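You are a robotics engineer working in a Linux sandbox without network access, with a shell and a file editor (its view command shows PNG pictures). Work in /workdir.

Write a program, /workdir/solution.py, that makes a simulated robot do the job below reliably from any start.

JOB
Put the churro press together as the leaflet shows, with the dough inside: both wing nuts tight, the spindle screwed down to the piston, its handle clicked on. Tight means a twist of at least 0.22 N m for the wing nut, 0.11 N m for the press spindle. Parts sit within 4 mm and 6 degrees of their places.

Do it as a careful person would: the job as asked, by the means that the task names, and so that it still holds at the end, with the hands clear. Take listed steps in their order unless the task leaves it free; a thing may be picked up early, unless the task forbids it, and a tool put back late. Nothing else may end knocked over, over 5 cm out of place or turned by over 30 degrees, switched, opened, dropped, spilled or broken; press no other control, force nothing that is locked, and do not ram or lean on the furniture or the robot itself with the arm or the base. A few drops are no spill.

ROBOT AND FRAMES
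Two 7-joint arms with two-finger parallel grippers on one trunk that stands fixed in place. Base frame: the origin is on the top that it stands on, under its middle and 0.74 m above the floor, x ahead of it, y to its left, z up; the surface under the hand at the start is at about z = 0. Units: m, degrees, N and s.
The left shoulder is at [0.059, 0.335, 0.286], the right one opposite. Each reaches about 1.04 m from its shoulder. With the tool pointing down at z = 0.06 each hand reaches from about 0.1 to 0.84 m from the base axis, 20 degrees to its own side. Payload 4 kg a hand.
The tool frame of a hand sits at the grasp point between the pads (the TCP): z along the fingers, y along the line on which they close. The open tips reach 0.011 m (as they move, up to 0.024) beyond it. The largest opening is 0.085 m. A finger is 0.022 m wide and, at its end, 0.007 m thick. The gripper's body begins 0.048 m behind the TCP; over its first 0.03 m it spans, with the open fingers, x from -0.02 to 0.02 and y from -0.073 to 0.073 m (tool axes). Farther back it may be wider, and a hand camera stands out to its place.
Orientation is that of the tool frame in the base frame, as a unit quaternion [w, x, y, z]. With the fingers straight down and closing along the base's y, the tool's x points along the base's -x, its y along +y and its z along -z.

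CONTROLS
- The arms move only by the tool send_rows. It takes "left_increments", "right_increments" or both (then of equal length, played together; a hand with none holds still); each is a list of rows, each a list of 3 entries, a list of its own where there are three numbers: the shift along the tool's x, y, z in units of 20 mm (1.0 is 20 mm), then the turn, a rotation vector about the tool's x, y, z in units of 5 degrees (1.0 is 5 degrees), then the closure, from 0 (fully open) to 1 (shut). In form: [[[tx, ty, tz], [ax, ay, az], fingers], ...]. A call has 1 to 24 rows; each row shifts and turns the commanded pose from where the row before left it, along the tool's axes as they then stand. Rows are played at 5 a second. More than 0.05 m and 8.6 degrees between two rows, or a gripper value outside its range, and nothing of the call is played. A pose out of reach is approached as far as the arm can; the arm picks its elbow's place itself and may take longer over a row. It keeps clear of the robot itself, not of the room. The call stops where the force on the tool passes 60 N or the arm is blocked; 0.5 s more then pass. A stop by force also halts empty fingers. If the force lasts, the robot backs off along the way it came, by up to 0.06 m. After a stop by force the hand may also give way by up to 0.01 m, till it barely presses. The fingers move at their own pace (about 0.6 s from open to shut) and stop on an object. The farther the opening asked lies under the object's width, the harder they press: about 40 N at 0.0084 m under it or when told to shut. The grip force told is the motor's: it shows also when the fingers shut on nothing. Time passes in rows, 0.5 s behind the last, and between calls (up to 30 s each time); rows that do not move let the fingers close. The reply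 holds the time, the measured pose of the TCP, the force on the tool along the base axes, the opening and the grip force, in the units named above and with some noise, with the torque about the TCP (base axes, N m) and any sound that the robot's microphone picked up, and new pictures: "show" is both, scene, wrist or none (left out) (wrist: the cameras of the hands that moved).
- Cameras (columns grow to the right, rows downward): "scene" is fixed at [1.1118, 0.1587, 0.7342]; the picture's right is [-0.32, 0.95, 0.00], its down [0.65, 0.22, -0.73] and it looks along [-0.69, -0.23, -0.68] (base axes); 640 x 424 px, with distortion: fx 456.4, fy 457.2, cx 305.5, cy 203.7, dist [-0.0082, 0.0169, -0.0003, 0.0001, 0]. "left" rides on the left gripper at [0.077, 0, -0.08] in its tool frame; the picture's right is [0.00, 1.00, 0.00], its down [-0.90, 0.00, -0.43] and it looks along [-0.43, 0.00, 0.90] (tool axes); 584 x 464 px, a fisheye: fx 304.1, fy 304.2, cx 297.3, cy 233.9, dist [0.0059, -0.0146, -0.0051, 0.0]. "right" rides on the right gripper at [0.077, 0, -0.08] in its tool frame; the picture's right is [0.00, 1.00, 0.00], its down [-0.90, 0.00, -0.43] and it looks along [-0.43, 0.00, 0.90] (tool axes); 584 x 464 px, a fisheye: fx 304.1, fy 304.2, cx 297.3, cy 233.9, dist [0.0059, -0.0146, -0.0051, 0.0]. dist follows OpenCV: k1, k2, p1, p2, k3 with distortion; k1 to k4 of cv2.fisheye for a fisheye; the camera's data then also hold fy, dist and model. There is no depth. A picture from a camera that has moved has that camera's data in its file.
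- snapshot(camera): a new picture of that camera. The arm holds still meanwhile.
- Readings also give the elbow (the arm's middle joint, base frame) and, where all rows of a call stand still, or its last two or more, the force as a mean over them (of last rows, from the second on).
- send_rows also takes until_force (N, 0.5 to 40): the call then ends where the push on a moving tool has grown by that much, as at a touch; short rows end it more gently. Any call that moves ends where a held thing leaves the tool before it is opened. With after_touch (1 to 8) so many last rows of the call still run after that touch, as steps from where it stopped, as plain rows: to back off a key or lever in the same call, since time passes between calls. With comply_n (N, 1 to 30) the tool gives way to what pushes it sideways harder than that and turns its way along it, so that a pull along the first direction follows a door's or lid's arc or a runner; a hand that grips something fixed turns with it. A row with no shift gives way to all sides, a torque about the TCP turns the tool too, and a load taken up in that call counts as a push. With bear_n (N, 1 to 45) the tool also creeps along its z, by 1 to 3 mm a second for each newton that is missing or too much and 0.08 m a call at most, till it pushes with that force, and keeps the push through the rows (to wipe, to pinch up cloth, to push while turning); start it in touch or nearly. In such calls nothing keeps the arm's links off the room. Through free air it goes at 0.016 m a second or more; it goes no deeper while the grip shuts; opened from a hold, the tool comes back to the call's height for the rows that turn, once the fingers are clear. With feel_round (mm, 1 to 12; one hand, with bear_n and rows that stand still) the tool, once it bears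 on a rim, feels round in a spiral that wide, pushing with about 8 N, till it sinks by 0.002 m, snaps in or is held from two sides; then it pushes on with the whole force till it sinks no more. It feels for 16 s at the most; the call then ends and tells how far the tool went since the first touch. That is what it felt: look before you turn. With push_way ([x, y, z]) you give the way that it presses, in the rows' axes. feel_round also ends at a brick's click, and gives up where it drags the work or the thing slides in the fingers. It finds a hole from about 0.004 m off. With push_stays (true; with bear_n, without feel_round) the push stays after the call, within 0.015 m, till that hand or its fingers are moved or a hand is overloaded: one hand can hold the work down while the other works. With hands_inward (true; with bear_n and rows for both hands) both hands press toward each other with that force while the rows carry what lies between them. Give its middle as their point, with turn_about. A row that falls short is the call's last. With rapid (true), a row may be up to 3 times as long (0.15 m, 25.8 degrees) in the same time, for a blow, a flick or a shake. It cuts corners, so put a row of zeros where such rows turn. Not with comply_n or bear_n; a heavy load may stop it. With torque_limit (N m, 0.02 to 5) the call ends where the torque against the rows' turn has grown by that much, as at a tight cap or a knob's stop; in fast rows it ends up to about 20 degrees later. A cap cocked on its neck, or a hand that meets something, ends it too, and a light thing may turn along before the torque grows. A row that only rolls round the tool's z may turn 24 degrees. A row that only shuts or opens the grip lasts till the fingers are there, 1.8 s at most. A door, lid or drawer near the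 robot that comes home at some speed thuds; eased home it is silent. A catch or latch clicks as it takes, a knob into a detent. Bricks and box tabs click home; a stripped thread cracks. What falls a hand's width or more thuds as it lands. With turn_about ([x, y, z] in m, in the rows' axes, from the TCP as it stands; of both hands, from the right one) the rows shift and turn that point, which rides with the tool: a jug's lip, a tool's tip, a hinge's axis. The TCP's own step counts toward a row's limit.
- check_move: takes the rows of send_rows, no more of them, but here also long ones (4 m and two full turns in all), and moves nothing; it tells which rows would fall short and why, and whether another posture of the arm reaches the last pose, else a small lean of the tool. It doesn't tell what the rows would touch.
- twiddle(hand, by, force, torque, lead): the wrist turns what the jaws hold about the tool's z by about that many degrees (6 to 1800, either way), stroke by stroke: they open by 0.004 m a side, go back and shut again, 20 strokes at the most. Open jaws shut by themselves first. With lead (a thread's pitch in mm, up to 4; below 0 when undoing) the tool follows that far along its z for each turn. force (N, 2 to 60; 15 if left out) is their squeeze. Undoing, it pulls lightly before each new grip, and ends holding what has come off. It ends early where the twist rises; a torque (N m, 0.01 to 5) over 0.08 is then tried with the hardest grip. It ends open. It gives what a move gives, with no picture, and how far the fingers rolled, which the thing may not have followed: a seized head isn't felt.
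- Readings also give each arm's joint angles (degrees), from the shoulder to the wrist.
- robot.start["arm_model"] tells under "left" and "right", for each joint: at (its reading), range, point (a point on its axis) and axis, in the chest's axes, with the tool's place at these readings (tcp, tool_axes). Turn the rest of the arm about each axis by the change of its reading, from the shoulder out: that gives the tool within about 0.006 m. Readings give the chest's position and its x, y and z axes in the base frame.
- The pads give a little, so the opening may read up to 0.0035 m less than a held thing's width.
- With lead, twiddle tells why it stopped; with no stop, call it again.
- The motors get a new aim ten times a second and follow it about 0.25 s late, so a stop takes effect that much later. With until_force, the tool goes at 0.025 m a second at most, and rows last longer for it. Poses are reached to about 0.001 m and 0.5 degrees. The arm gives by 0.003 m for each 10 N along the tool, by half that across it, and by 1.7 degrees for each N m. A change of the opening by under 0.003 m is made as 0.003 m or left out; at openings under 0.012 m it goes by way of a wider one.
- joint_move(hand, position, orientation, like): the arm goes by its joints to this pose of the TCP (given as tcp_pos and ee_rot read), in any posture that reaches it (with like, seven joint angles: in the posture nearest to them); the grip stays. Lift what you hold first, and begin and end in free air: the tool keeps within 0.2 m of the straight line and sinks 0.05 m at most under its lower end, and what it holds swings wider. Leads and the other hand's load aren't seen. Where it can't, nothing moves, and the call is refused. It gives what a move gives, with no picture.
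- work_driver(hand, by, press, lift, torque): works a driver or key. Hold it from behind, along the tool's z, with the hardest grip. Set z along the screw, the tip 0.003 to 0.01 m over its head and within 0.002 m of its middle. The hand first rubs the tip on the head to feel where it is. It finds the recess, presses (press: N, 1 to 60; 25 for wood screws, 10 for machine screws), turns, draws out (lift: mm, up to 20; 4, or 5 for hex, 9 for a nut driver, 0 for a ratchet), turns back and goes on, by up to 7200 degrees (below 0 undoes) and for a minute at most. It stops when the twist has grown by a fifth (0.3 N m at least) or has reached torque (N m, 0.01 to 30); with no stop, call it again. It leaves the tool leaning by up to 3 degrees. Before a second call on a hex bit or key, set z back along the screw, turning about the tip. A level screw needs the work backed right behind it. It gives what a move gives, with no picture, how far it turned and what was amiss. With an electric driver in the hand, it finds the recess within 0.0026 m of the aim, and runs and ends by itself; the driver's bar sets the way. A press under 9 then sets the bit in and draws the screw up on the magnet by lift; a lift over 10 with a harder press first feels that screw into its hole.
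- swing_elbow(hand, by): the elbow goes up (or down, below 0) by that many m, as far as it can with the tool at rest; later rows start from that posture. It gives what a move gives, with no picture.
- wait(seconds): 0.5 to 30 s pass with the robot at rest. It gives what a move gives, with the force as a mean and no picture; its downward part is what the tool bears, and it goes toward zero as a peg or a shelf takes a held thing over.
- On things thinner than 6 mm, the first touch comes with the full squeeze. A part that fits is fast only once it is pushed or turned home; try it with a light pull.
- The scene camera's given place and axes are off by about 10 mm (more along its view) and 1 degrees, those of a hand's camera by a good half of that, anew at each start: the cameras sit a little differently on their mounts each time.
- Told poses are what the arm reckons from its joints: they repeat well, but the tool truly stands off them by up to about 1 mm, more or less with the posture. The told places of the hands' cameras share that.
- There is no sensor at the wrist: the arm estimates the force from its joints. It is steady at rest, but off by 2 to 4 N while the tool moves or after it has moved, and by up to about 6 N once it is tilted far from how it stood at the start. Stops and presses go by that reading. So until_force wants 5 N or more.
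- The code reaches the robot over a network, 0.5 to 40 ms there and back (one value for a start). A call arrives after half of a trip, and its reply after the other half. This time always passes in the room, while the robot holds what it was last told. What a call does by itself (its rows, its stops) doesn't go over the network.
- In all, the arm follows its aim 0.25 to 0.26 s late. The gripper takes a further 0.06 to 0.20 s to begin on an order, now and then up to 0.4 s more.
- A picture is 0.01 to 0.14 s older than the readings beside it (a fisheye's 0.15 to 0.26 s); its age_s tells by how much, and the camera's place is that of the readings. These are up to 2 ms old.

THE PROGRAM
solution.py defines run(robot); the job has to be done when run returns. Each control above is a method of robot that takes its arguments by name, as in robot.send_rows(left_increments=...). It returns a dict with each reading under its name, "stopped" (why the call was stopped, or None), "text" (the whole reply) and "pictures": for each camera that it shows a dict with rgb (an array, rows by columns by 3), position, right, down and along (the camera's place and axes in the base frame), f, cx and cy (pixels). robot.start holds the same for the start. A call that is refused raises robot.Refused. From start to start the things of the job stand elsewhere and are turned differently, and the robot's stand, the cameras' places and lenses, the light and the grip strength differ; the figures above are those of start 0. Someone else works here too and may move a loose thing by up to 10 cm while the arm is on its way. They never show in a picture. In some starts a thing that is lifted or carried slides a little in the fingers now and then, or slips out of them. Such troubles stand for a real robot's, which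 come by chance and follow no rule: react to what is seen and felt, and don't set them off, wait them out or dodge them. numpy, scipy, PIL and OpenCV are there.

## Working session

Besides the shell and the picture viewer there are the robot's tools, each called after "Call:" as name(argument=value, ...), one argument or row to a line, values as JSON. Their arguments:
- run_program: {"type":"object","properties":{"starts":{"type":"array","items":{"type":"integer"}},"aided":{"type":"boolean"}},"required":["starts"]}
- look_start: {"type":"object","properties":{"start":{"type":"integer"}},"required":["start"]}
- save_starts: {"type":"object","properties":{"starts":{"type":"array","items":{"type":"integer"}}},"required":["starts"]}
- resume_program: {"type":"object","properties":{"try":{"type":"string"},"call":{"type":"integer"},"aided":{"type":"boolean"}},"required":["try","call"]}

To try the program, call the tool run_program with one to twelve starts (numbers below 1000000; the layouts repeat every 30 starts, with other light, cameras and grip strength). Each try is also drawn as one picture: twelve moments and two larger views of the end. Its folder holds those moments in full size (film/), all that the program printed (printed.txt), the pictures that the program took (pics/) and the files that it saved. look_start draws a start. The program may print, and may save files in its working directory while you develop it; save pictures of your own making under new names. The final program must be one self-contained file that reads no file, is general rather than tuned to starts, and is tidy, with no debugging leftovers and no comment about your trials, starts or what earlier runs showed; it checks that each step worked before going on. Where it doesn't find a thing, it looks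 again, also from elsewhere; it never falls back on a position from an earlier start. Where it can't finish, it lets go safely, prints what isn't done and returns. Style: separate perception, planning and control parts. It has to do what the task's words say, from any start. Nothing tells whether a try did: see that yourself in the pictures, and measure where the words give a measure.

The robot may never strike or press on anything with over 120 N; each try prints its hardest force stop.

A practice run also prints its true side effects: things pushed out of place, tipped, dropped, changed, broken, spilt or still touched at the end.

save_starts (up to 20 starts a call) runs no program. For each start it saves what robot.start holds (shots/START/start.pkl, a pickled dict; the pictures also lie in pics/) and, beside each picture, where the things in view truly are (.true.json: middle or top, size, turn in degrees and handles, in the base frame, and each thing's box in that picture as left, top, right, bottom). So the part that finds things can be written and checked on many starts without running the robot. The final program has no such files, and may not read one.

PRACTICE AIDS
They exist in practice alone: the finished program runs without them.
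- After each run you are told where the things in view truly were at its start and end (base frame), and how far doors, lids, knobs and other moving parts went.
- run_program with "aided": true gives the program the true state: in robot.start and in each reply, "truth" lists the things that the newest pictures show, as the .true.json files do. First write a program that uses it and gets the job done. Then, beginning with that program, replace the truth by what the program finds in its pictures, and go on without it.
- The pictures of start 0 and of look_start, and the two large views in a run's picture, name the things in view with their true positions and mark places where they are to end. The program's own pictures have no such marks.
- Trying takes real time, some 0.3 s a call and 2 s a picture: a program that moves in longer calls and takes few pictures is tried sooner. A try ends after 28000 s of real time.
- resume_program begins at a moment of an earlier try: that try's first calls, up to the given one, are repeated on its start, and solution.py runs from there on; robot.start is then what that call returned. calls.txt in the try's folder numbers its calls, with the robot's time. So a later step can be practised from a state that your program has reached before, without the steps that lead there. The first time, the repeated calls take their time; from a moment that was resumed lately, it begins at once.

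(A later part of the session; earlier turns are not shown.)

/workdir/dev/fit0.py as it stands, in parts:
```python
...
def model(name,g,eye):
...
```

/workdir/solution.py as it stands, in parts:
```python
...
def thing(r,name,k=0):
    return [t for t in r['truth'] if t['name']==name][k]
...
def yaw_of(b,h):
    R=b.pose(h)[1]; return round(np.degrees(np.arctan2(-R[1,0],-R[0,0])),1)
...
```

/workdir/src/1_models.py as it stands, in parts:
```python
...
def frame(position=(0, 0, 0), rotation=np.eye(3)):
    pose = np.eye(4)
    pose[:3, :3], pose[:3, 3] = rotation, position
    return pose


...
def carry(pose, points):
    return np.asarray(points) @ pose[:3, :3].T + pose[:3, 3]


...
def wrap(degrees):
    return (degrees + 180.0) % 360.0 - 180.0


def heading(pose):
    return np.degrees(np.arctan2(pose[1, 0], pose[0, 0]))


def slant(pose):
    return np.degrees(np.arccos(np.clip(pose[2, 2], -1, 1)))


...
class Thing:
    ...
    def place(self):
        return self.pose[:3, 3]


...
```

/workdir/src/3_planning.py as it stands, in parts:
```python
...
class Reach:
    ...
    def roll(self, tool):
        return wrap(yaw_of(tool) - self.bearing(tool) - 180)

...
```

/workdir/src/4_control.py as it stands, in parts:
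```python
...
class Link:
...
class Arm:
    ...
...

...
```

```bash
    return sorted(costs)


def plans(part, thing, bench, reaches):
    """The ways of carrying this thing to its place."""
    obstacles, found = surfaces(bench.things(without=thing)), []
    yaws = range(0, 360, 15) if part.model.is_round else heading(thing.pose) + np.array([0, 180])
    for (side, reach), lean in product(reaches.items(), LEANS):
        hold = holding(part, lean)
        place_cost, way_round = min(placings(part, bench, reach, hold), default=(np.inf, 0))
        for yaw in yaws if place_cost < np.inf else ():
            tool = facing(thing, yaw) @ hold
            cost = max(reach.strain(tool), reach.strain(raised(tool, 0.05)))
            if cost < np.inf:
                cost += crowding(part, tool, obstacles) + place_cost + (abs(lean) / 8) * (1 if lean > 0 else 1.6)
                found.append(Plan(cost, side, thing, lean, yaw, way_round))
    return [plan for plan in found if plan.cost < np.inf]
E
cat > src/4_control.py <<'E'


# ======================================================================================================
# Arm control
# ======================================================================================================

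class Link:
    """The line to the robot, with its newest readings and all that it has heard."""

    def __init__(self, robot):
        self.robot, self.readings, self.sounds = robot, robot.start, []

    def call(self, control, **arguments):
        try:
            reply = getattr(self.robot, control)(**arguments)
        except self.robot.Refused as refusal:
            raise Setback(f"{control} was refused: {refusal}") from None
        if "left_tcp_pos" in reply:
            self.readings = reply
        self.sounds += [line for line in reply["text"].splitlines() if line.startswith("heard")]
        return reply


class Arm:
    """One arm with its gripper and camera. aim is the pose it was last told, load what it holds, in the tool frame."""

    def __init__(self, link, side):
        self.link, self.side = link, side
        start = link.readings
        chest = frame(start["chest position"], np.transpose(start["chest axes"]))
        self.reach = Reach(carry(chest, start["arm_model"][side]["point"][1]))
        self.camera = Camera(start["pictures"][side])
        self.aim, self.gap, self.load = self.pose, FULL_GAP, None

    def reading(self, name):
        return self.link.readings[f"{self.side}_{name}"]

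    @property
    def pose(self):
        return frame(self.reading("tcp_pos"), Rotation.from_quat(np.roll(self.reading("ee_rot"), -1)).as_matrix())

    @property
    def held(self):
        """A list of what it holds, in the base frame."""
        return moved([self.load], self.pose) if self.load else []

    def view(self, picture):
        return View(picture, self.camera, Thing(jaws(self.reading("finger_gap")), self.pose))

    def look(self):
        return self.view(self.link.call("snapshot", camera=self.side)["pictures"][self.side])

    def rows(self, poses):
        closure = float(np.clip(1 - self.gap / FULL_GAP, 0, 1))
        steps = [inv(before) @ after for before, after in zip([self.aim, *poses], poses)]
        return {f"{self.side}_increments": [
            [(step[:3, 3] / 0.02).tolist(), (Rotation.from_matrix(step[:3, :3]).as_rotvec(degrees=True) / 5).tolist(), closure]
            for step in steps]}

    def play(self, poses, **options):
        """Sends the tool through these poses, one a row. Gives the reason if it was stopped."""
        for first in range(0, len(poses), 24):
            batch = poses[first:first + 24]
            stopped = self.link.call("send_rows", **self.rows(batch), **options)["stopped"]
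            if stopped:
                way = batch[-1][:3, 3] - self.aim[:3, 3]
                if "row's line" in stopped and norm(way) > 0:
                    self.aim = shift(*way * ((self.pose[:3, 3] - self.aim[:3, 3]) @ way) / (way @ way)) @ self.aim
                else:
                    self.aim = self.pose
                if self.load and "left the tool" in stopped:
                    raise Slipped("it slipped out of the fingers")
                return stopped
            self.aim = batch[-1]
        return None

    def rest(self, rows=2):
        self.play([self.aim] * rows)

    def follow(self, poses):
        """Moves through free air and comes to rest."""
        stopped = self.play([*poses, poses[-1], poses[-1]])
        if stopped:
            raise Setback(stopped)
        distance, angle = apart(self.pose, poses[-1])
        if distance > 4 * MM or angle > 3:
            self.aim = self.pose
            raise Setback(f"the {self.side} hand fell short by {distance / MM:.0f} mm and {angle:.0f} degrees")

    def travel(self, goal, obstacles, lowest=0):
        carried = [Thing(gripper(self.reading("finger_gap") if self.load else self.gap), np.eye(4))]
        self.follow(self.reach.route(self.aim, goal, carried + [self.load] * bool(self.load), obstacles, lowest))

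    def can_follow(self, goals):
        """Asks the robot whether it gets through these poses."""
        poses = [self.aim]
        for goal in goals:
            spin = self.reach.roll(goal) - self.reach.roll(poses[-1]) + wrap(self.reach.bearing(goal) - self.reach.bearing(poses[-1]))
            poses += straight(poses[-1], goal, 1.0, spin, 120)
        return "fall short" not in self.link.call("check_move", **self.rows(poses[1:]))["text"]

    def lower(self, goal, force):
        """Goes slowly to the goal. Tells whether it touched something before."""
        return bool(self.play([*straight(self.aim, goal, 4 * MM), goal], until_force=force))

    def press(self, force, rows, **options):
        """Pushes straight down with this force for some rows."""
        stopped = self.play([self.aim] * rows, bear_n=force, push_way=(-self.aim[2, :3]).tolist(), **options)
        if not stopped:
            self.aim = raised(self.pose, -max(0, self.reading("contact_force")[2]) / 1500)

    def go_by_joints(self, goal, like):
        orientation = np.roll(Rotation.from_matrix(goal[:3, :3]).as_quat(), 1)
        stopped = self.link.call("joint_move", hand=self.side, position=goal[:3, 3].tolist(),
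                                 orientation=orientation.tolist(), like=list(like))["stopped"]
        self.aim = self.pose if stopped else goal

    def rise(self, by):
        """Draws straight up out of contact, then tells the arm its pose anew, which is in doubt after a touch."""
        self.play([self.reach.within(pose) for pose in straight(self.aim, raised(self.aim, by), 0.015)])
        self.go_by_joints(self.pose, self.reading("joint angles"))

    def raise_elbow(self):
        self.link.call("swing_elbow", hand=self.side, by=0.2)

    def set_fingers(self, gap):
        """Opens or shuts the fingers and gives the opening they come to."""
        self.gap = gap
        for _ in range(3):
            if not self.play([self.aim]):
                break
        return self.reading("finger_gap")

    def let_go(self, gap):
        self.load = None
        self.set_fingers(gap)

    def twist(self):
        """The torque against a clockwise turn, read at rest."""
        self.rest(1)
        return self.reading("torque")[2]
E
cat > src/5_job.py <<'E'


# ======================================================================================================
# The job
# ======================================================================================================

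PARK = np.array([0.27, 0.51, 0.42])
PARK_POSTURE = (-40, 0, 0, 90, 0, 90, 0)
ATTEMPTS = 5
STROKE_START, STROKE_END = 110, -70
NUT_TWIST = 0.5         # N m over the free reading; the reading strays by up to 0.15
SPINDLE_TWIST = 0.12    # the pads slip on the knob before it gets much tighter
PROBES = [(0, 0), *((1.3 * MM * np.cos(a), 1.3 * MM * np.sin(a)) for a in np.radians([0, 180, 60, 240, 120, 300]))]


class Job:
    def __init__(self, robot):
        self.link = Link(robot)
        self.arms = {side: Arm(self.link, side) for side in SIDES}
        self.bench = Bench()
        self.arm = None
        self.calibrated = set()
        self.done = []

    # Moving about

    def travel(self, goal, lowest=0):
        self.arm.travel(goal, surfaces(self.bench.things()), lowest)

    def parking_pose(self, arm):
        return arm.reach.pointing_down(PARK * (1, np.sign(arm.reach.shoulder[1]), 1))

    def park(self):
        if self.arm:
            self.arm.gap = FULL_GAP
            self.travel(self.parking_pose(self.arm))
            self.arm = None

    def use(self, side):
        """Makes this arm the working one; the other goes out of the way."""
        if self.arm is not self.arms[side]:
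            self.park()
            self.arm = self.arms[side]
        if side not in self.calibrated:
            self.calibrate()
        return self.arm

    def easiest_side(self, place):
        """The arm that gets to this place best with its fingers straight down."""
        def cost(arm):
            tool = arm.reach.pointing_down(place)
            return min(arm.reach.strain(tool), 100 + apart(tool, arm.reach.within(tool))[0]) - (arm is self.arm)
        return min(self.arms.values(), key=cost).side

    def look_down(self, place, z, roll=0):
        self.arm.gap = FULL_GAP
        self.travel(self.arm.reach.within(self.arm.reach.pointing_down((*place[:2], z), roll)))
        return self.arm.look()

    # Finding things

    def get_ready(self):
        """Parks both arms with their elbows up and finds the stand and the trays roughly."""
        pictures = self.link.readings["pictures"]
        scene = Camera(pictures["scene"])
        views = [View(pictures["scene"], scene), *(arm.view(pictures[arm.side]) for arm in self.arms.values())]
        for arm in self.arms.values():
            if arm.aim[2, 3] < OVER_EVERYTHING - 0.01:
                arm.play(straight(arm.aim, at_height(arm.aim, OVER_EVERYTHING)))
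            arm.go_by_joints(self.parking_pose(arm), PARK_POSTURE)
        views.append(View(self.link.call("snapshot", camera="scene")["pictures"]["scene"], scene))
        lookouts = [(arm, (x, y * np.sign(arm.reach.shoulder[1]), OVER_EVERYTHING))
                    for arm in self.arms.values() for x, y in ((0.55, 0.05), (0.5, 0.35))]
        while True:
            plates = [middle for middle, area in patches(views, "red", (0.45, 0), 0.5) if area > 0.009]
            self.bench.trays = [middle for middle, area in patches(views, "tray", (0.45, 0), 0.5)[:2] if area > 0.02]
            if (plates and len(self.bench.trays) == 2) or not lookouts:
                break
            arm, place = lookouts.pop()
            arm.follow(straight(arm.aim, arm.reach.within(arm.reach.pointing_down(place))))
            views.append(arm.look())
            arm.follow(straight(arm.aim, self.parking_pose(arm)))
        if not plates:
            raise Stuck("the stand is nowhere to be seen")
        self.bench.stand = Thing(STAND, shift(*plates[0]))

    def calibrate(self):
        """Looks at the stand with the hand turned four ways to learn how the camera sits on its mount."""
        bench, sightings = self.bench, []
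        z = surfaces(bench.press().values())[:, 2].max() + 0.06
        for roll in (-40, -120, 40, 120, 80, 0, -80, -130):
            view = self.look_down(bench.stand.place, z, roll)
            poses = propose(STAND, view, bench.stand.place, 0.12, 0, 2)
            stand = max((fit(Thing(STAND, pose), view, bench.parts_on(Thing(STAND, pose)), UNCALIBRATED) for pose in poses),
                        key=lambda thing: thing.worth)
            if stand.worth > GOOD_FIT:
                sightings = [(v, s) for v, s in sightings if norm(s.place - stand.place) < 0.035] + [(view, stand)]
                bench.stand = Thing(STAND, at_height(upright(facing(stand, heading(bench.stand.pose))), 0))
            if len(sightings) >= 4:
                stand, worth = calibrate(self.arm.camera, sightings[-4:], bench)
                if worth > GOOD_FIT:
                    bench.stand = stand
                    self.calibrated.add(self.arm.side)
                    return
                self.arm.camera.mount = np.eye(4)
        raise Stuck(f"the {self.arm.side} camera does not make out the stand")

    def hunt(self, part):
        """Looks over the trays, then about the stand, until the part is found."""
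        bench = self.bench
        shoulder = (self.arm or self.arms["right"]).reach.shoulder[:2]
        trays = sorted(bench.trays, key=lambda tray: (tuple(tray) in self.emptied, norm(tray - shoulder)))
        for roll, centre in [(roll, centre) for roll in (0, 100, -100) for centre in [*trays, bench.stand.place[:2]]]:
            if any(thing.model is part.model for thing in bench.loose):
                return
            self.use(self.easiest_side((*centre, 0.2)))
            bench.survey(self.look_down(centre, 0.27, roll), centre, 0.2)
            self.emptied.add(tuple(centre))
        if not any(thing.model is part.model for thing in bench.loose):
            raise Stuck(f"the {part.name} is nowhere to be seen")

    def look_at_press(self):
        view = self.arm.look()
        if not self.bench.see_stand(view, self.arm.held):
            raise Setback("the stand is not where it was")
        return view

    # Taking a part

    def plan(self, part):
        self.hunt(part)
        reaches = {side: arm.reach for side, arm in self.arms.items()}
        found = [plan for thing in self.bench.loose if thing.model is part.model
                 for plan in plans(part, thing, self.bench, reaches)]

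        def cost(plan):
            if self.arm is not self.arms[plan.side]:
                return plan.cost + 2
            return plan.cost + abs(wrap(plan.yaw - yaw_of(self.arm.aim))) / 500

        if not found:
            raise Stuck(f"neither hand gets at the {part.name}")
        return min(found, key=cost)

    def take(self, part):
        """Takes the part off its tray. Gives the plan by which it did."""
        plan = self.plan(part)
        arm = self.use(plan.side)
        arm.gap = open_gap(part)
        tool = facing(plan.thing, plan.yaw) @ holding(part, plan.lean)
        self.travel(arm.reach.within(at_height(tool, OVER_LOOSE_PARTS + 0.035)))
        arm.raise_elbow()
        self.bench.survey(arm.look(), plan.thing.place, 0.14)

        plan = self.plan(part)
        arm = self.use(plan.side)
        arm.gap = open_gap(part)
        hold, over = holding(part, plan.lean), part.model.height - part.tips * MM + 0.012
        self.travel(raised(facing(plan.thing, plan.yaw) @ hold, over))
        thing = fit(plan.thing, arm.look(), self.bench.things(without=plan.thing), ON_TABLE)
        if thing.worth < GOOD_FIT:
            raise Setback("it is not where it was")
        pose = at_height(upright(facing(thing, plan.yaw)), TRAY_FLOOR)
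        arm.follow([raised(pose @ hold, over - 0.006)])
        if arm.lower(pose @ hold, 8) and arm.pose[2, 3] > (pose @ hold)[2, 3] + 2.5 * MM:
            raise Setback("the fingers met something on their way down")
        self.grip(part)
        arm.load = Thing(part.model, inv(arm.pose) @ facing(thing, plan.yaw))
        arm.load.pose[1, 3] = 0
        self.bench.loose.remove(plan.thing)
        self.see_load(arm.look())
        return plan

    def grip(self, part):
        arm = self.arm
        gap = arm.set_fingers(part.squeeze * MM)
        if part.squeeze:
            arm.rest()
            if arm.reading("grasp_force") < 0.6:
                raise Setback("the fingers feel nothing")
        elif not -4 < gap / MM - part.width < 2:
            raise Setback(f"the fingers closed to {gap / MM:.1f} mm")

    def see_load(self, view):
        """Brings up to date how the part lies in the fingers."""
        arm = self.arm
        thing = fit(arm.held[0], view, (), IN_HAND)
        slid = fit(arm.held[0], view, (), LOOSELY)
        if slid.worth > thing.worth + 0.12:
            thing = fit(slid, view, (), LOOSELY)
        if thing.worth > GOOD_FIT:
            arm.load = Thing(thing.model, inv(arm.pose) @ thing.pose, thing.worth)
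        return thing.worth > GOOD_FIT

    # Putting it on the stand

    def tool_for(self, part, height, way_round):
        return self.bench.seat(part, height) @ turn("z", way_round) @ inv(self.arm.load.pose)

    def line_up(self, part, way_round):
        """Looks at the stand, the part's guide and the part in the fingers."""
        view, bench = self.look_at_press(), self.bench
        self.see_load(view)
        for guide in bench.fitted:
            if guide.name == part.guide:
                thing = bench.see_part(guide, view, IN_HAND, self.arm.held)
                if thing.worth > 0.65 and share_shown(thing, view, self.arm.held) > 0.4:
                    bench.fitted[guide] = inv(bench.stand.pose) @ thing.pose

    def put_in(self, part, way_round):
        """Carries the held part over its place and lowers it in, without letting go."""
        arm, bench = self.arm, self.bench
        height = passing_height(part, bench)
        for _ in range(3):
            before = bench.stand.pose
            self.travel(arm.reach.within(self.tool_for(part, height + 10, way_round)))
            self.line_up(part, way_round)
            if apart(before, bench.stand.pose)[0] < 0.01:
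                break
            way_round = min(placings(part, bench, arm.reach, inv(arm.load.pose)), default=(0, way_round))[1]
        arm.follow(straight(arm.aim, self.tool_for(part, height, way_round)))
        for probe in PROBES if part.on_dough else PROBES[:3]:
            arm.follow(straight(arm.aim, self.tool_for(part, part.entry + 12, way_round), 0.03))
            self.line_up(part, way_round)
            arm.follow([shift(*probe) @ self.tool_for(part, part.entry + 5, way_round)])
            goal = shift(*probe) @ self.tool_for(part, part.release, way_round)
            touched = arm.lower(goal if part.on_dough else raised(goal, -6 * MM), 6 if part.on_dough else 7)
            if touched and not part.on_dough and arm.pose[2, 3] > goal[2, 3] + 2.5 * MM:
                arm.press(10, 3, feel_round=4)
            if arm.pose[2, 3] < goal[2, 3] + 2.5 * MM:
                return
            arm.rise(self.tool_for(part, part.entry + 12, way_round)[2, 3] - arm.aim[2, 3])
        raise Setback("it does not go in")

    def note_fitted(self, part, height):
        self.bench.fitted[part] = at_height(upright(inv(self.bench.stand.pose) @ self.arm.held[0].pose), height * MM)

    def withdraw(self, part):
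        """Lets go and draws the hand up till it is clear of the press."""
        arm = self.arm
        arm.let_go(open_gap(part))
        top = surfaces(self.bench.press().values())[:, 2].max()
        arm.rise(top + 0.045 - arm.aim[2, 3])

    def confirm(self, part, height):
        """Looks whether the part sits in its place at this height, if need be from other sides."""
        bench, arm = self.bench, self.arm
        for roll in (None, 0, 90, -90):
            if roll is not None:
                self.look_down(bench.seat(part, 0)[:3, 3], arm.aim[2, 3], roll)
            thing = bench.see_part(part, self.look_at_press(), ON_PRESS)
            off = inv(bench.seat(part, height)) @ thing.pose
            if thing.worth > GOOD_FIT and norm(off[:3, 3]) < 3.5 * MM:
                bench.fitted[part] = inv(bench.stand.pose) @ thing.pose
                return
        raise Setback("it is not seen in its place")

    # Screwing and clicking

    def grip_on_press(self, part, roll):
        """Takes hold of a part that sits on the press, with the fingers straight down and about this roll."""
        bench = self.bench
        hold = holding(part, 0)
        arm = self.use(self.easiest_side((bench.press()[part.name].pose @ hold)[:3, 3]))

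        def tool():
            thing = bench.press()[part.name]
            return upright(facing(thing, yaw_of(arm.reach.pointing_down(thing.place, roll)))) @ hold

        arm.gap = open_gap(part)
        over = part.model.height - part.tips * MM + 0.012
        self.travel(arm.reach.within(raised(tool(), over)))
        thing = bench.see_part(part, self.look_at_press(), ON_PRESS)
        if thing.worth > GOOD_FIT:
            bench.fitted[part] = inv(bench.stand.pose) @ thing.pose
        arm.follow([raised(tool(), over - 0.006)])
        if arm.lower(tool(), 8) and arm.pose[2, 3] > tool()[2, 3] + 2.5 * MM:
            raise Setback("the fingers met something on their way down")
        self.grip(part)
        arm.load = Thing(part.model, inv(hold))

    def screw(self, part):
        """Screws the held part down, half a turn at a stroke, until it is tight."""
        arm = self.arm
        axis = arm.aim
        lowest = axis[2, 3] - (self.bench.fitted[part][2, 3] - part.seat * MM)
        to_go = (axis[2, 3] - lowest) / (part.pitch * MM) * 360
        turned, free, late = 0, [], []

        def roll_by(degrees, pace, **options):
            z = max(lowest, arm.aim[2, 3] - max(degrees, 0) / 360 * part.pitch * MM)
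            goal = shift(*axis[:2, 3], z) @ turn("z", yaw_of(arm.aim) - degrees) @ DOWN
            return arm.play(straight(arm.aim, goal, spin=-degrees, turn_pace=pace), **options)

        while turned < to_go + 900:
            room = arm.reach.roll(arm.aim) - STROKE_END
            if room < 3:
                load = arm.load
                arm.let_go(open_gap(part) + 0.01 * (part.model is NUT))
                roll_by(-180, 23)
                self.grip(part)
                arm.load = load
                continue
            before = arm.reach.roll(arm.aim)
            near = turned > to_go - 300
            stopped = roll_by(min(room, 45) if near else room, 7.5 if near else 23, torque_limit=0.35)
            turned += before - arm.reach.roll(arm.aim)
            twist = arm.twist() - np.median(free or [0.05])
            if not near and not stopped:
                free.append(arm.reading("torque")[2])
            elif part.model is NUT:
                while twist > 0.17 and arm.reach.roll(arm.aim) > -MOST_ROLL:
                    if twist > NUT_TWIST:
                        return
                    roll_by(5, 5)
                    twist = arm.twist() - np.median(free or [0.05])
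            else:
                late.append(twist)
                if turned > to_go + 150 and np.mean(late[-4:]) > SPINDLE_TWIST:
                    return
        raise Setback("it does not get tight")

    def click(self, part):
        """Presses on the handle's hub with shut fingers until it is heard to snap."""
        bench = self.bench
        place = bench.seat(part, part.release)[:3, 3] + (0, 0, part.model.height + tip_reach(0))
        arm = self.use(self.easiest_side(place))
        arm.gap = 0
        self.travel(arm.reach.within(arm.reach.pointing_down(place + (0, 0, 0.025))))
        self.look_at_press()
        tool = arm.reach.pointing_down((*bench.seat(part, 0)[:2, 3], place[2]))
        arm.follow(straight(arm.aim, raised(tool, 0.008)))
        arm.lower(raised(tool, -0.008), 6)
        for force in (14, 24, 34, 45, 45):
            if self.snapped():
                break
            arm.press(force, 8)
        arm.rise(0.04 + arm.pose[2, 3] - arm.aim[2, 3])
        if not self.snapped():
            raise Setback("it was not heard to click")

    def snapped(self):
        return any("snap" in sound or "click" in sound for sound in self.link.sounds)

    # The steps

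    def fit_part(self, part):
        bench = self.bench
        self.link.sounds.clear()
        if part not in bench.fitted:
            plan = self.take(part)
            self.put_in(part, plan.way_round)
            self.note_fitted(part, part.release if part.pitch else part.seat)
            if not part.pitch or plan.lean:
                self.withdraw(part)
                self.confirm(part, part.release if part.pitch else part.seat)
        if part.pitch:
            if not self.arm.load:
                self.grip_on_press(part, STROKE_START - 90 * (part.model is NUT))
            self.screw(part)
            self.note_fitted(part, part.seat)
            self.withdraw(part)
        elif part.model is HANDLE:
            self.click(part)
            self.arm.set_fingers(FULL_GAP)
        else:
            return
        self.confirm(part, part.seat)

    def recover(self, part):
        arm = self.arm
        if arm:
            arm.let_go(open_gap(part))
            arm.rise(0.05)

    def run(self):
        self.emptied = set()
        self.get_ready()
        for part in PARTS:
            for _ in range(ATTEMPTS):
                try:
                    self.fit_part(part)
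                    break
                except Setback as setback:
                    print(f"{part.name}: {setback}")
                    self.recover(part)
            else:
                raise Stuck(f"the {part.name} could not be fitted")
            self.done.append(part)
            print(f"{part.name}: done")


def run(robot):
    job = Job(robot)
    try:
        job.run()
    except (Stuck, Setback) as reason:
        print(f"Giving up: {reason}. Not done:", ", ".join(part.name for part in PARTS if part not in job.done))
    job.park()
E
python - <<'E'
s=open('/workdir/src/2_perception.py').read()
a=s.index('def calibrate('); b=s.index('class Bench')
s=s[:a]+'''def calibrate(camera, sightings, bench):
    """Finds the camera's mount from pictures of the stand that were taken with the hand turned differently.

    Each sighting is a view and the stand as fitted to that view alone. Gives the stand and the worst quality.
    """
    guess = bench.stand.pose
    stands = [Thing(STAND, facing(stand, heading(guess))) for _, stand in sightings]
    views = [view for view, _ in sightings]
    slack, values = np.r_[0.02, 0.02, 0.0005, 0.002, 0.002, 0.1, MOUNT], np.zeros(12)
    traces = [trace(stand, view, bench.parts_on(stand)) for view, stand in zip(views, stands)]
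    for tolerance in (20, 3, 0.7, 0.5, 0.5):
        values = solve(lambda v: np.concatenate([t.misses(guess @ nudge(v[:6]), nudge(v[6:])) for t in traces]),
                       4 * np.concatenate([t.weights for t in traces]), slack, values, tolerance)
        stand, camera.mount = Thing(STAND, guess @ nudge(values[:6])), nudge(values[6:])
        if tolerance < 3:
            traces = [trace(stand, view, bench.parts_on(stand)) for view in views]
    return stand, min(quality(stand, view, bench.parts_on(stand)) for view in views)


'''+s[b:]
s=s.replace('''    def press(self, stand=None):
        """The stand and the parts on it, by name."""
        stand = stand or self.stand
        return {"stand": stand, **{part.name: Thing(part.model, stand.pose @ pose) for part, pose in self.fitted.items()}}
''','''    def parts_on(self, stand):
        """The fitted parts as they would lie on this stand."""
        pose = facing(stand, heading(self.stand.pose))
        return [Thing(part.model, pose @ on_stand) for part, on_stand in self.fitted.items()]

    def press(self):
        """The stand and the parts on it, by name."""
        return {"stand": self.stand, **dict(zip((part.name for part in self.fitted), self.parts_on(self.stand)))}
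''')
s=s.replace('''            pose = pose @ turn("z", 180 * (abs(wrap(heading(pose) - heading(self.stand.pose))) > 90))
            stand = Thing(STAND, at_height(upright(pose), 0))
            return fit(stand, view, [*list(self.press(stand).values())[1:], *held], ON_PRESS)
''','''            stand = Thing(STAND, at_height(upright(facing(Thing(STAND, pose), heading(self.stand.pose))), 0))
            return fit(stand, view, [*self.parts_on(stand), *held], ON_PRESS)
''')
open('/workdir/src/2_perception.py','w').write(s)
p=open('/workdir/src/3_planning.py').read()
a=p.index('def moved('); b=p.index('def holding('); mv=p[a:b]; p=p[:a]+p[b:]
a=p.index('def facing('); b=p.index('def open_gap('); fc=p[a:b]; p=p[:a]+p[b:]
open('/workdir/src/3_planning.py','w').write(p)
m=open('/workdir/src/1_models.py').read()
m=m.replace('@lru_cache(maxsize=None)\ndef surface(',mv+fc+'@lru_cache(maxsize=64)\ndef surface(')
m=m.replace('def gripper(gap):','@lru_cache(maxsize=64)\ndef gripper(gap):')
open('/workdir/src/1_models.py','w').write(m)
E
cd dev; cat > t7.py <<'E'
from P import *; import data
# plans for all layouts from the truth
for s in range(30):
    d,T=data.start(s); b=Bench(); t0=time.time()
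    th=lambda t:Thing(MODELS[t['name']],shift(*t['centre'][:2],t['foot_top_z'][0])@turn('z',t['yaw']))
    b.stand=th([t for t in T if t['name']=='stand'][0]); b.loose=[th(t) for t in T if t['name'] in MODELS and t['name']!='stand']
    R={h:Reach(np.array(d['arm_model'][h]['point'][1])+d['chest position']) for h in SIDES}; o=f'{s:2d}'; last='right'
    for p in PARTS:
        c=[x for t in b.loose if t.model is p.model for x in plans(p,t,b,R)]
        if not c: o+=f' {p.name[:3]}:NONE' if any(t.model is p.model for t in b.loose) else ' -'; b.fitted[p]=shift(p.x*MM,0,p.seat*MM); continue
        x=min(c,key=lambda x:x.cost+2*(x.side!=last)); last=x.side; b.loose.remove(x.thing); b.fitted[p]=shift(p.x*MM,0,p.seat*MM)
        o+=f' {p.name[:3]}:{x.side[0].upper()}{x.lean:<3d}{x.cost:4.1f}'
        if p.pitch or p.model is HANDLE:
            pl=(b.seat(p,p.release+(17 if p.model is HANDLE else 0))@holding(p,0))[:3,3]; o+='(%s)'%','.join('%.0f'%(1e3*norm(R[h].to_wrist(R[h].pointing_down(pl)))) for h in SIDES)
    print(o,round(time.time()-t0,1))
E
python t7.py
```

```text
 0 noz:R0   5.1 bar:R-8  2.8 dou:R-8  4.3 pis:R0   3.1 cro:R16  2.2 fir:R8   2.4(627,611) sec:R24  5.0(728,631) spi:L8   1.0(688,631) han:L8   3.8(699,643) 2.2
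 1 noz:R0   5.1 bar:L0   0.1 dou:L0   2.9 pis:L0   3.1 cro:L0   0.0 fir:L8   2.5(695,599) sec:L8   2.5(596,590) spi:L0   0.0(657,605) han:L0   2.8(668,617) 2.4
 2 noz:R0   5.1 bar:L0   0.0 dou:L0   2.9 pis:L0   3.1 cro:L0   0.2 fir:L0   0.9(611,621) sec:L8   1.8(604,523) spi:L0   0.0(617,585) han:L0   3.0(629,597) 2.4
 3 noz:R0   5.1 bar:R0   0.6 dou:R0   3.0 pis:R0   3.2 cro:L0   0.1 fir:L0   0.9(590,686) sec:L0   1.0(652,633) spi:L0   0.0(632,669) han:L0   2.9(643,680) 2.2
 4 noz:R0   5.1 bar:L0   0.2 dou:L0   2.9 pis:L0   3.1 cro:L0   0.0 fir:L0   0.9(600,573) sec:L8   2.9(701,614) spi:L0   0.1(661,604) han:L0   2.9(673,616) 2.2
 5 noz:R0   5.1 bar:L0   0.0 dou:L0   2.9 pis:L0   3.1 cro:L0   0.2 fir:L0   0.9(587,629) sec:L8   2.1(578,531) spi:L0   0.0(593,593) han:L0   2.9(605,605) 2.4
 6 noz:R0   5.1 bar:L0   0.0 dou:L0   2.9 pis:L0   3.1 cro:L0   0.2 fir:L0   0.9(592,635) sec:L8   2.4(589,537) spi:L0   0.0(601,599) han:L0   3.0(613,611) 2.3
 7 noz:R0   5.1 bar:L0   0.4 dou:L0   2.9 pis:L0   3.1 cro:L0   0.0 fir:L0   0.9(609,560) sec:L8   2.6(701,629) spi:L0   0.3(666,605) han:L0   3.0(677,617) 2.2
 8 noz:R0   5.1 bar:R0   0.0 dou:R0   3.1 pis:R0   3.1 cro:R0   0.0 fir:R0   1.7(548,676) sec:R16  3.5(545,577) spi:R0   0.0(557,638) han:R0   2.8(570,649) 2.2
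 9 noz:R0   5.1 bar:R-8  2.7 dou:R-8  4.3 pis:R0   3.1 cro:L0   0.0 fir:L0   0.9(614,591) sec:L8   3.8(716,617) spi:L0   0.8(676,614) han:L0   3.5(687,626) 2.1
10 noz:R0   5.1 bar:L0   0.0 dou:L0   2.9 pis:L0   3.1 cro:L0   0.2 fir:L0   1.3(589,643) sec:L16  3.4(578,544) spi:L0   0.0(594,606) han:L0   2.9(606,618) 2.3
11 noz:R0   5.1 bar:L0   0.0 dou:L0   2.9 pis:L0   3.1 cro:L0   0.0 fir:L0   1.5(682,611) sec:L8   2.5(582,569) spi:L0   0.0(643,601) han:L0   2.8(655,613) 2.2
12 noz:R0   5.1 bar:L0   0.0 dou:L0   2.9 pis:L0   3.1 cro:L0   0.2 fir:L0   0.9(635,627) sec:L8   2.3(617,529) spi:L0   0.0(636,591) han:L0   2.9(647,603) 2.3
13 noz:R0   5.1 bar:L0   0.5 dou:L0   2.9 pis:L0   3.1 cro:L0   0.1 fir:L0   1.6(668,649) sec:L16  3.6(645,549) spi:L0   0.3(666,611) han:L0   3.1(677,623) 2.2
14 noz:R0   5.1 bar:L0   0.0 dou:L0   2.9 pis:L0   3.1 cro:L0   0.2 fir:L0   0.9(618,624) sec:L16  2.9(606,526) spi:L0   0.0(622,588) han:L0   3.0(633,600) 2.5
15 noz:R0   5.1 bar:R0   0.7 dou:R0   3.0 pis:R0   3.2 cro:L0   0.1 fir:L0   0.9(614,690) sec:L0   1.1(668,631) spi:L0   0.0(651,671) han:L0   2.9(662,682) 2.2
16 noz:R0   5.1 bar:L0   0.0 dou:L0   2.9 pis:L0   3.1 cro:L0   0.2 fir:L8   2.1(617,634) sec:L24  4.2(620,538) spi:L0   0.0(628,598) han:L0   3.0(640,611) 2.3
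17 noz:R0   5.1 bar:L0   0.0 dou:L0   2.9 pis:L0   3.1 cro:L0   0.1 fir:L0   0.9(622,627) sec:L8   2.3(605,528) spi:L0   0.0(623,590) han:L0   2.9(635,602) 2.3
18 noz:R0   5.1 bar:R0   0.0 dou:R0   3.1 pis:R0   3.1 cro:R0   0.2 fir:R0   0.9(487,627) sec:R8   2.2(581,619) spi:R0   0.0(547,633) han:R0   3.0(561,645) 2.3
19 noz:R0   5.1 bar:L0   0.0 dou:L0   2.9 pis:L0   3.1 cro:L0   0.2 fir:L0   1.3(620,635) sec:L16  3.3(608,536) spi:L0   0.0(624,598) han:L0   2.9(636,610) 2.3
20 noz:R0   5.1 bar:R0   0.3 dou:R0   2.9 pis:R0   3.1 cro:R8   1.2 fir:R16  3.6(765,638) sec:L8   1.9(692,668) spi:L16  2.0(738,663) han:R0   3.0(748,674) 1.6
21 noz:R0   5.1 bar:L0   0.0 dou:L0   2.9 pis:L0   3.1 cro:L0   0.0 fir:L0   1.1(674,570) sec:L8   1.9(573,553) spi:L0   0.0(635,573) han:L0   2.8(647,585) 2.2
22 noz:R0   5.1 bar:L0   0.0 dou:L0   3.3 pis:L0   3.1 cro:L0   0.2 fir:L0   0.9(579,584) sec:L0   1.0(580,488) spi:L0   0.0(590,549) han:L0   3.0(602,563) 2.2
23 noz:R0   5.1 bar:L0   0.0 dou:L0   2.9 pis:L0   3.1 cro:L0   0.2 fir:L0   1.8(623,625) sec:L16  3.9(610,526) spi:L0   0.0(626,588) han:L0   3.0(638,600) 2.3
24 noz:R0   5.1 bar:L0   0.0 dou:L0   2.9 pis:L0   3.1 cro:L0   0.2 fir:L0   1.1(617,631) sec:L16  3.1(605,532) spi:L0   0.0(621,594) han:L0   2.9(633,606) 2.2
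25 noz:R0   5.1 bar:L0   0.0 dou:L0   2.9 pis:L0   3.1 cro:L0   0.1 fir:L0   0.9(609,536) sec:L8   2.5(636,636) spi:L0   0.0(632,598) han:L0   2.9(644,611) 2.2
26 noz:R0   5.1 bar:L0   0.0 dou:L0   3.3 pis:L0   3.1 cro:L0   0.2 fir:L0   0.9(588,596) sec:L0   1.4(590,500) spi:L0   0.0(600,561) han:L0   3.0(612,574) 2.2
27 noz:R0   5.1 bar:R-8  2.7 dou:R-8  4.3 pis:R0   3.1 cro:R16  2.0 fir:R8   1.9(675,543) sec:R24  5.4(667,633) spi:L8   1.0(680,600) han:L0   4.0(691,612) 2.0
28 noz:R0   5.1 bar:L0   0.0 dou:L0   2.9 pis:L0   3.1 cro:L0   0.2 fir:L0   0.9(642,643) sec:L8   2.5(640,547) spi:L0   0.0(650,607) han:L0   3.0(662,619) 2.1
29 noz:R0   5.1 bar:R0   0.0 dou:R0   2.9 pis:R0   3.1 cro:L0   0.2 fir:L0   0.9(589,673) sec:L0   1.0(644,611) spi:L0   0.0(627,652) han:L0   2.9(638,663) 2.1
```

```bash
cd /workdir; df -h . | tail -1; cat > dev/hook.py <<'E'


# ---- development hook (not part of the final program) ----
import sys, pickle, time, traceback
_N={'churro press stand':STAND,'star nozzle':NOZZLE,'press barrel':BARREL,'churro dough plug':DOUGH,'press piston':PISTON,'press crossbar':CROSSBAR,'wing nut':NUT,'press spindle':SPINDLE,'press handle':HANDLE}
_NM={STAND:'stand',NOZZLE:'nozzle',BARREL:'barrel',DOUGH:'dough',PISTON:'piston',CROSSBAR:'crossbar',NUT:'nut',SPINDLE:'spindle',HANDLE:'handle'}
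_S=dict(truth=[],n=0,fits=[],pics={},t=0)
_log=open('log.txt','w')
def _w(*a): print(*a,file=_log,flush=True)
def _where(k=3):
    fs=[f.name for f in traceback.extract_stack()[:-2] if f.name not in('<genexpr>','<listcomp>','<lambda>','_call','_fit','run','_run','<module>')]
    return '.'.join(fs[-k:])
_call0=Link.call
def _call(self,control,**a):
    r=_call0(self,control,**a); _S['n']+=1
    if r.get('truth') is not None: _S['truth']=r['truth']
    side=a.get('hand') or a.get('camera') or ('left' if 'left_increments' in a else 'right'); l=self.readings
    if side=='scene' or control=='check_move': _w(_S['n'],control,side,r['text'][:200] if control=='check_move' else ''); return r
    T=frame(l[side+'_tcp_pos'],Rotation.from_quat(np.roll(l[side+'_ee_rot'],-1)).as_matrix())
    rows=a.get(side+'_increments'); opt=' '.join(f'{k}={v}' for k,v in a.items() if k in('until_force','bear_n','feel_round','torque_limit'))
    extra=' | '.join(x for x in r['text'].split('\n') if x.startswith('heard') or 'first touch' in x)
    if control!='snapshot':
        _w(f"{_S['n']} t{l['time_s']:.0f} {side[0].upper()} {_where()} {control if control!='send_rows' else len(rows)} {opt} p{(T[:3,3]*1e3).round(1).tolist()} y{yaw_of(T):.0f} J7 {l[side+'_joint angles'][6]:.0f} J3 {l[side+'_joint angles'][2]:.0f} e{l[side+'_elbow'][2]:.2f} F{l[side+'_contact_force']} T{l[side+'_torque'][2]} g{l[side+'_finger_gap']*1e3:.1f}/{l[side+'_grasp_force']}",(r['stopped'] or '')[:110],extra)
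    else: _w(_S['n'],'snapshot',side,_where(2))
    return r
Link.call=_call
_fit0=fit
def _fit(thing,view,others,slack):
    out=_fit0(thing,view,others,slack); w=_where(2); m=thing.model
    tr=[t for t in _S['truth'] if _N.get(t['name']) is m]; e=''; tp=None
    if tr:
        c=carry(out.pose,(0,0,m.height/2)); t=min(tr,key=lambda t:norm(c-t['centre'])); tp=t
        e=f"err{((c[:2]-t['centre'][:2])*1e3).round(1).tolist()} z{out.place[2]*1e3-t['foot_top_z'][0]*1e3:.1f} yaw{wrap(2*(heading(out.pose)-t['yaw']))/2 if not m.is_round else 0:.1f} ttilt{t['tilt']}"
    if 'search' not in w or out.worth>0.5:
        d=inv(thing.pose)@out.pose
        _w(f"      fit {w} {_NM[m]} q{out.worth:.2f} at{(out.place*1e3).round(1).tolist()} h{heading(out.pose):.1f} tilt{slant(out.pose):.1f} moved{(d[:3,3]*1e3).round(1).tolist()} {e}")
    key=id(view.picture['rgb'])
    if key not in _S['pics']: _S['pics'][key]=(_S['n'],view.picture)
    _S['fits'].append(dict(n=_S['pics'][key][0],where=w,model=_NM[m],guess=thing.pose,pose=out.pose,worth=out.worth,slack=slack,mount=view.camera.mount.copy(),white=view.camera.white,
        hand=view.hand and view.hand.pose,gap=view.hand and 2*view.hand.model.shapes[3].low[1],others=[(_NM[o.model],o.pose) for o in others],truth=tp))
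    return out
fit=_fit
_cal0=calibrate
def calibrate(camera,sightings,bench):
    s,q=_cal0(camera,sightings,bench); m=camera.mount
    _w('      CAL',(s.place*1e3).round(1),round(heading(s.pose),1),'q%.2f'%q,(m[:3,3]*1e3).round(1),(Rotation.from_matrix(m[:3,:3]).as_rotvec()*1e3).round(1)); return s,q
_plan0=Job.plan
def _plan(self,part,*a):
    p=_plan0(self,part,*a); _w(f'      PLAN {part.name} {p.side} lean {p.lean} yaw {p.yaw:.0f} way {p.way_round} cost {p.cost:.1f} at {(p.thing.place*1e3).round()}'); return p
Job.plan=_plan
_print=print
def print(*a,**k):
    if 'file' in k: return _print(*a,**k)
    _print(*a); _print('>>>>',*a,file=_log,flush=True)
_run0=run
def run(robot):
    t0=time.time()
    try: _run0(robot)
    except BaseException:
        _w(traceback.format_exc()); _print(traceback.format_exc()[-900:])
    pics={n:dict(p,rgb=cv2.imencode('.png',p['rgb'])[1]) for n,p in _S['pics'].values()}
    pickle.dump(dict(fits=_S['fits'],pics=pics),open('fits.pkl','wb')); _w('real',round(time.time()-t0))
E
cat > mk.sh <<'E'
#!/bin/sh
cd /workdir; cat src/[1-5]_*.py > solution.py; [ "$1" = final ] || cat dev/hook.py >> solution.py; python -m py_compile solution.py && wc -l solution.py
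E
chmod +x mk.sh; ./mk.sh
```

```text
/dev/vda        252G  1.8G   80G   3% /
1445 solution.py
```

Call:
run_program(
  starts=[3],
  aided=true,
)

```text
start 3: the program ran to its end; ended at 1035 s after 757 calls; force stops 0; side effects: none; picture: runs/021_start3/film.png
truly, at the start (base frame, m): churro press stand middle [0.541, 0.035, 0.103], turned 96.0 degrees; star nozzle middle [0.6, -0.17, 0.014], turned 90.0 degrees; press barrel middle [0.45, -0.285, 0.048], turned 90.0 degrees; churro dough plug middle [0.6, -0.285, 0.027], turned 90.0 degrees; press piston middle [0.45, -0.17, 0.028], turned 90.0 degrees; press crossbar middle [0.54, 0.256, 0.011], turned 88.0 degrees; wing nut middle [0.624, 0.219, 0.014], turned 88.0 degrees; wing nut middle [0.627, 0.319, 0.014], turned 88.0 degrees; press spindle middle [0.453, 0.354, 0.04], turned 88.0 degrees; press handle middle [0.455, 0.244, 0.014], turned 88.0 degrees; churro press tray middle [0.525, -0.23, 0.006], turned 90.0 degrees; churro press tray middle [0.531, 0.281, 0.013], turned 88.0 degrees; leaflet middle [0.226, -0.044, 0.133], turned 90.0 degrees
truly, at the end (base frame, m): churro press stand middle [0.532, 0.03, 0.103], turned 89.0 degrees; press barrel middle [0.532, 0.03, 0.111], turned 103.0 degrees; press piston middle [0.532, 0.029, 0.152], turned 106.0 degrees; press crossbar middle [0.533, 0.03, 0.185], turned 89.0 degrees; wing nut middle [0.531, -0.025, 0.202], turned 26.0 degrees; wing nut middle [0.534, 0.085, 0.202], turned -97.0 degrees; press spindle middle [0.533, 0.03, 0.212], turned 6.0 degrees; press handle middle [0.454, 0.244, 0.014], turned 88.0 degrees; salad spinner lid middle [0.355, 0.805, 0.255], turned to -0.0 degrees (shut 0.0, open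 105.0); salad spinner crank middle [0.35, 0.859, 0.306], turned to -0.0 degrees (shut 0.0, open 360.0); salad spinner basket middle [0.35, 0.805, 0.169], turned to -0.0 degrees (shut 0.0, open 360.0); salad spinner middle [0.341, 0.805, 0.187], turned 90.0 degrees
truly, parts that move: salad spinner lid turns from 0 (shut) to 105 (open) degrees: -0 at the start, -0 to -0 on the way, -0 at the end; salad spinner crank turns from 0 (shut) to 360 (open) degrees: -0 at the start, -0 to -0 on the way, -0 at the end; salad spinner basket turns from 0 (shut) to 360 (open) degrees: -0 at the start, -0 to -0 on the way, -0 at the end
nozzle: done
barrel: done
dough: done
piston: done
crossbar: done
first wing nut: done
second wing nut: done
spindle: it does not get tight
spindle: it slipped out of the fingers
spindle: it slipped out of the fingers
spindle: send_rows was refused: row 1 steps farther than a row can; nothing moved
spindle: send_rows was refused: row 1 steps farther than a row can; nothing moved
Giving up: the spindle could not be fitted. Not done: spindle, handle
```

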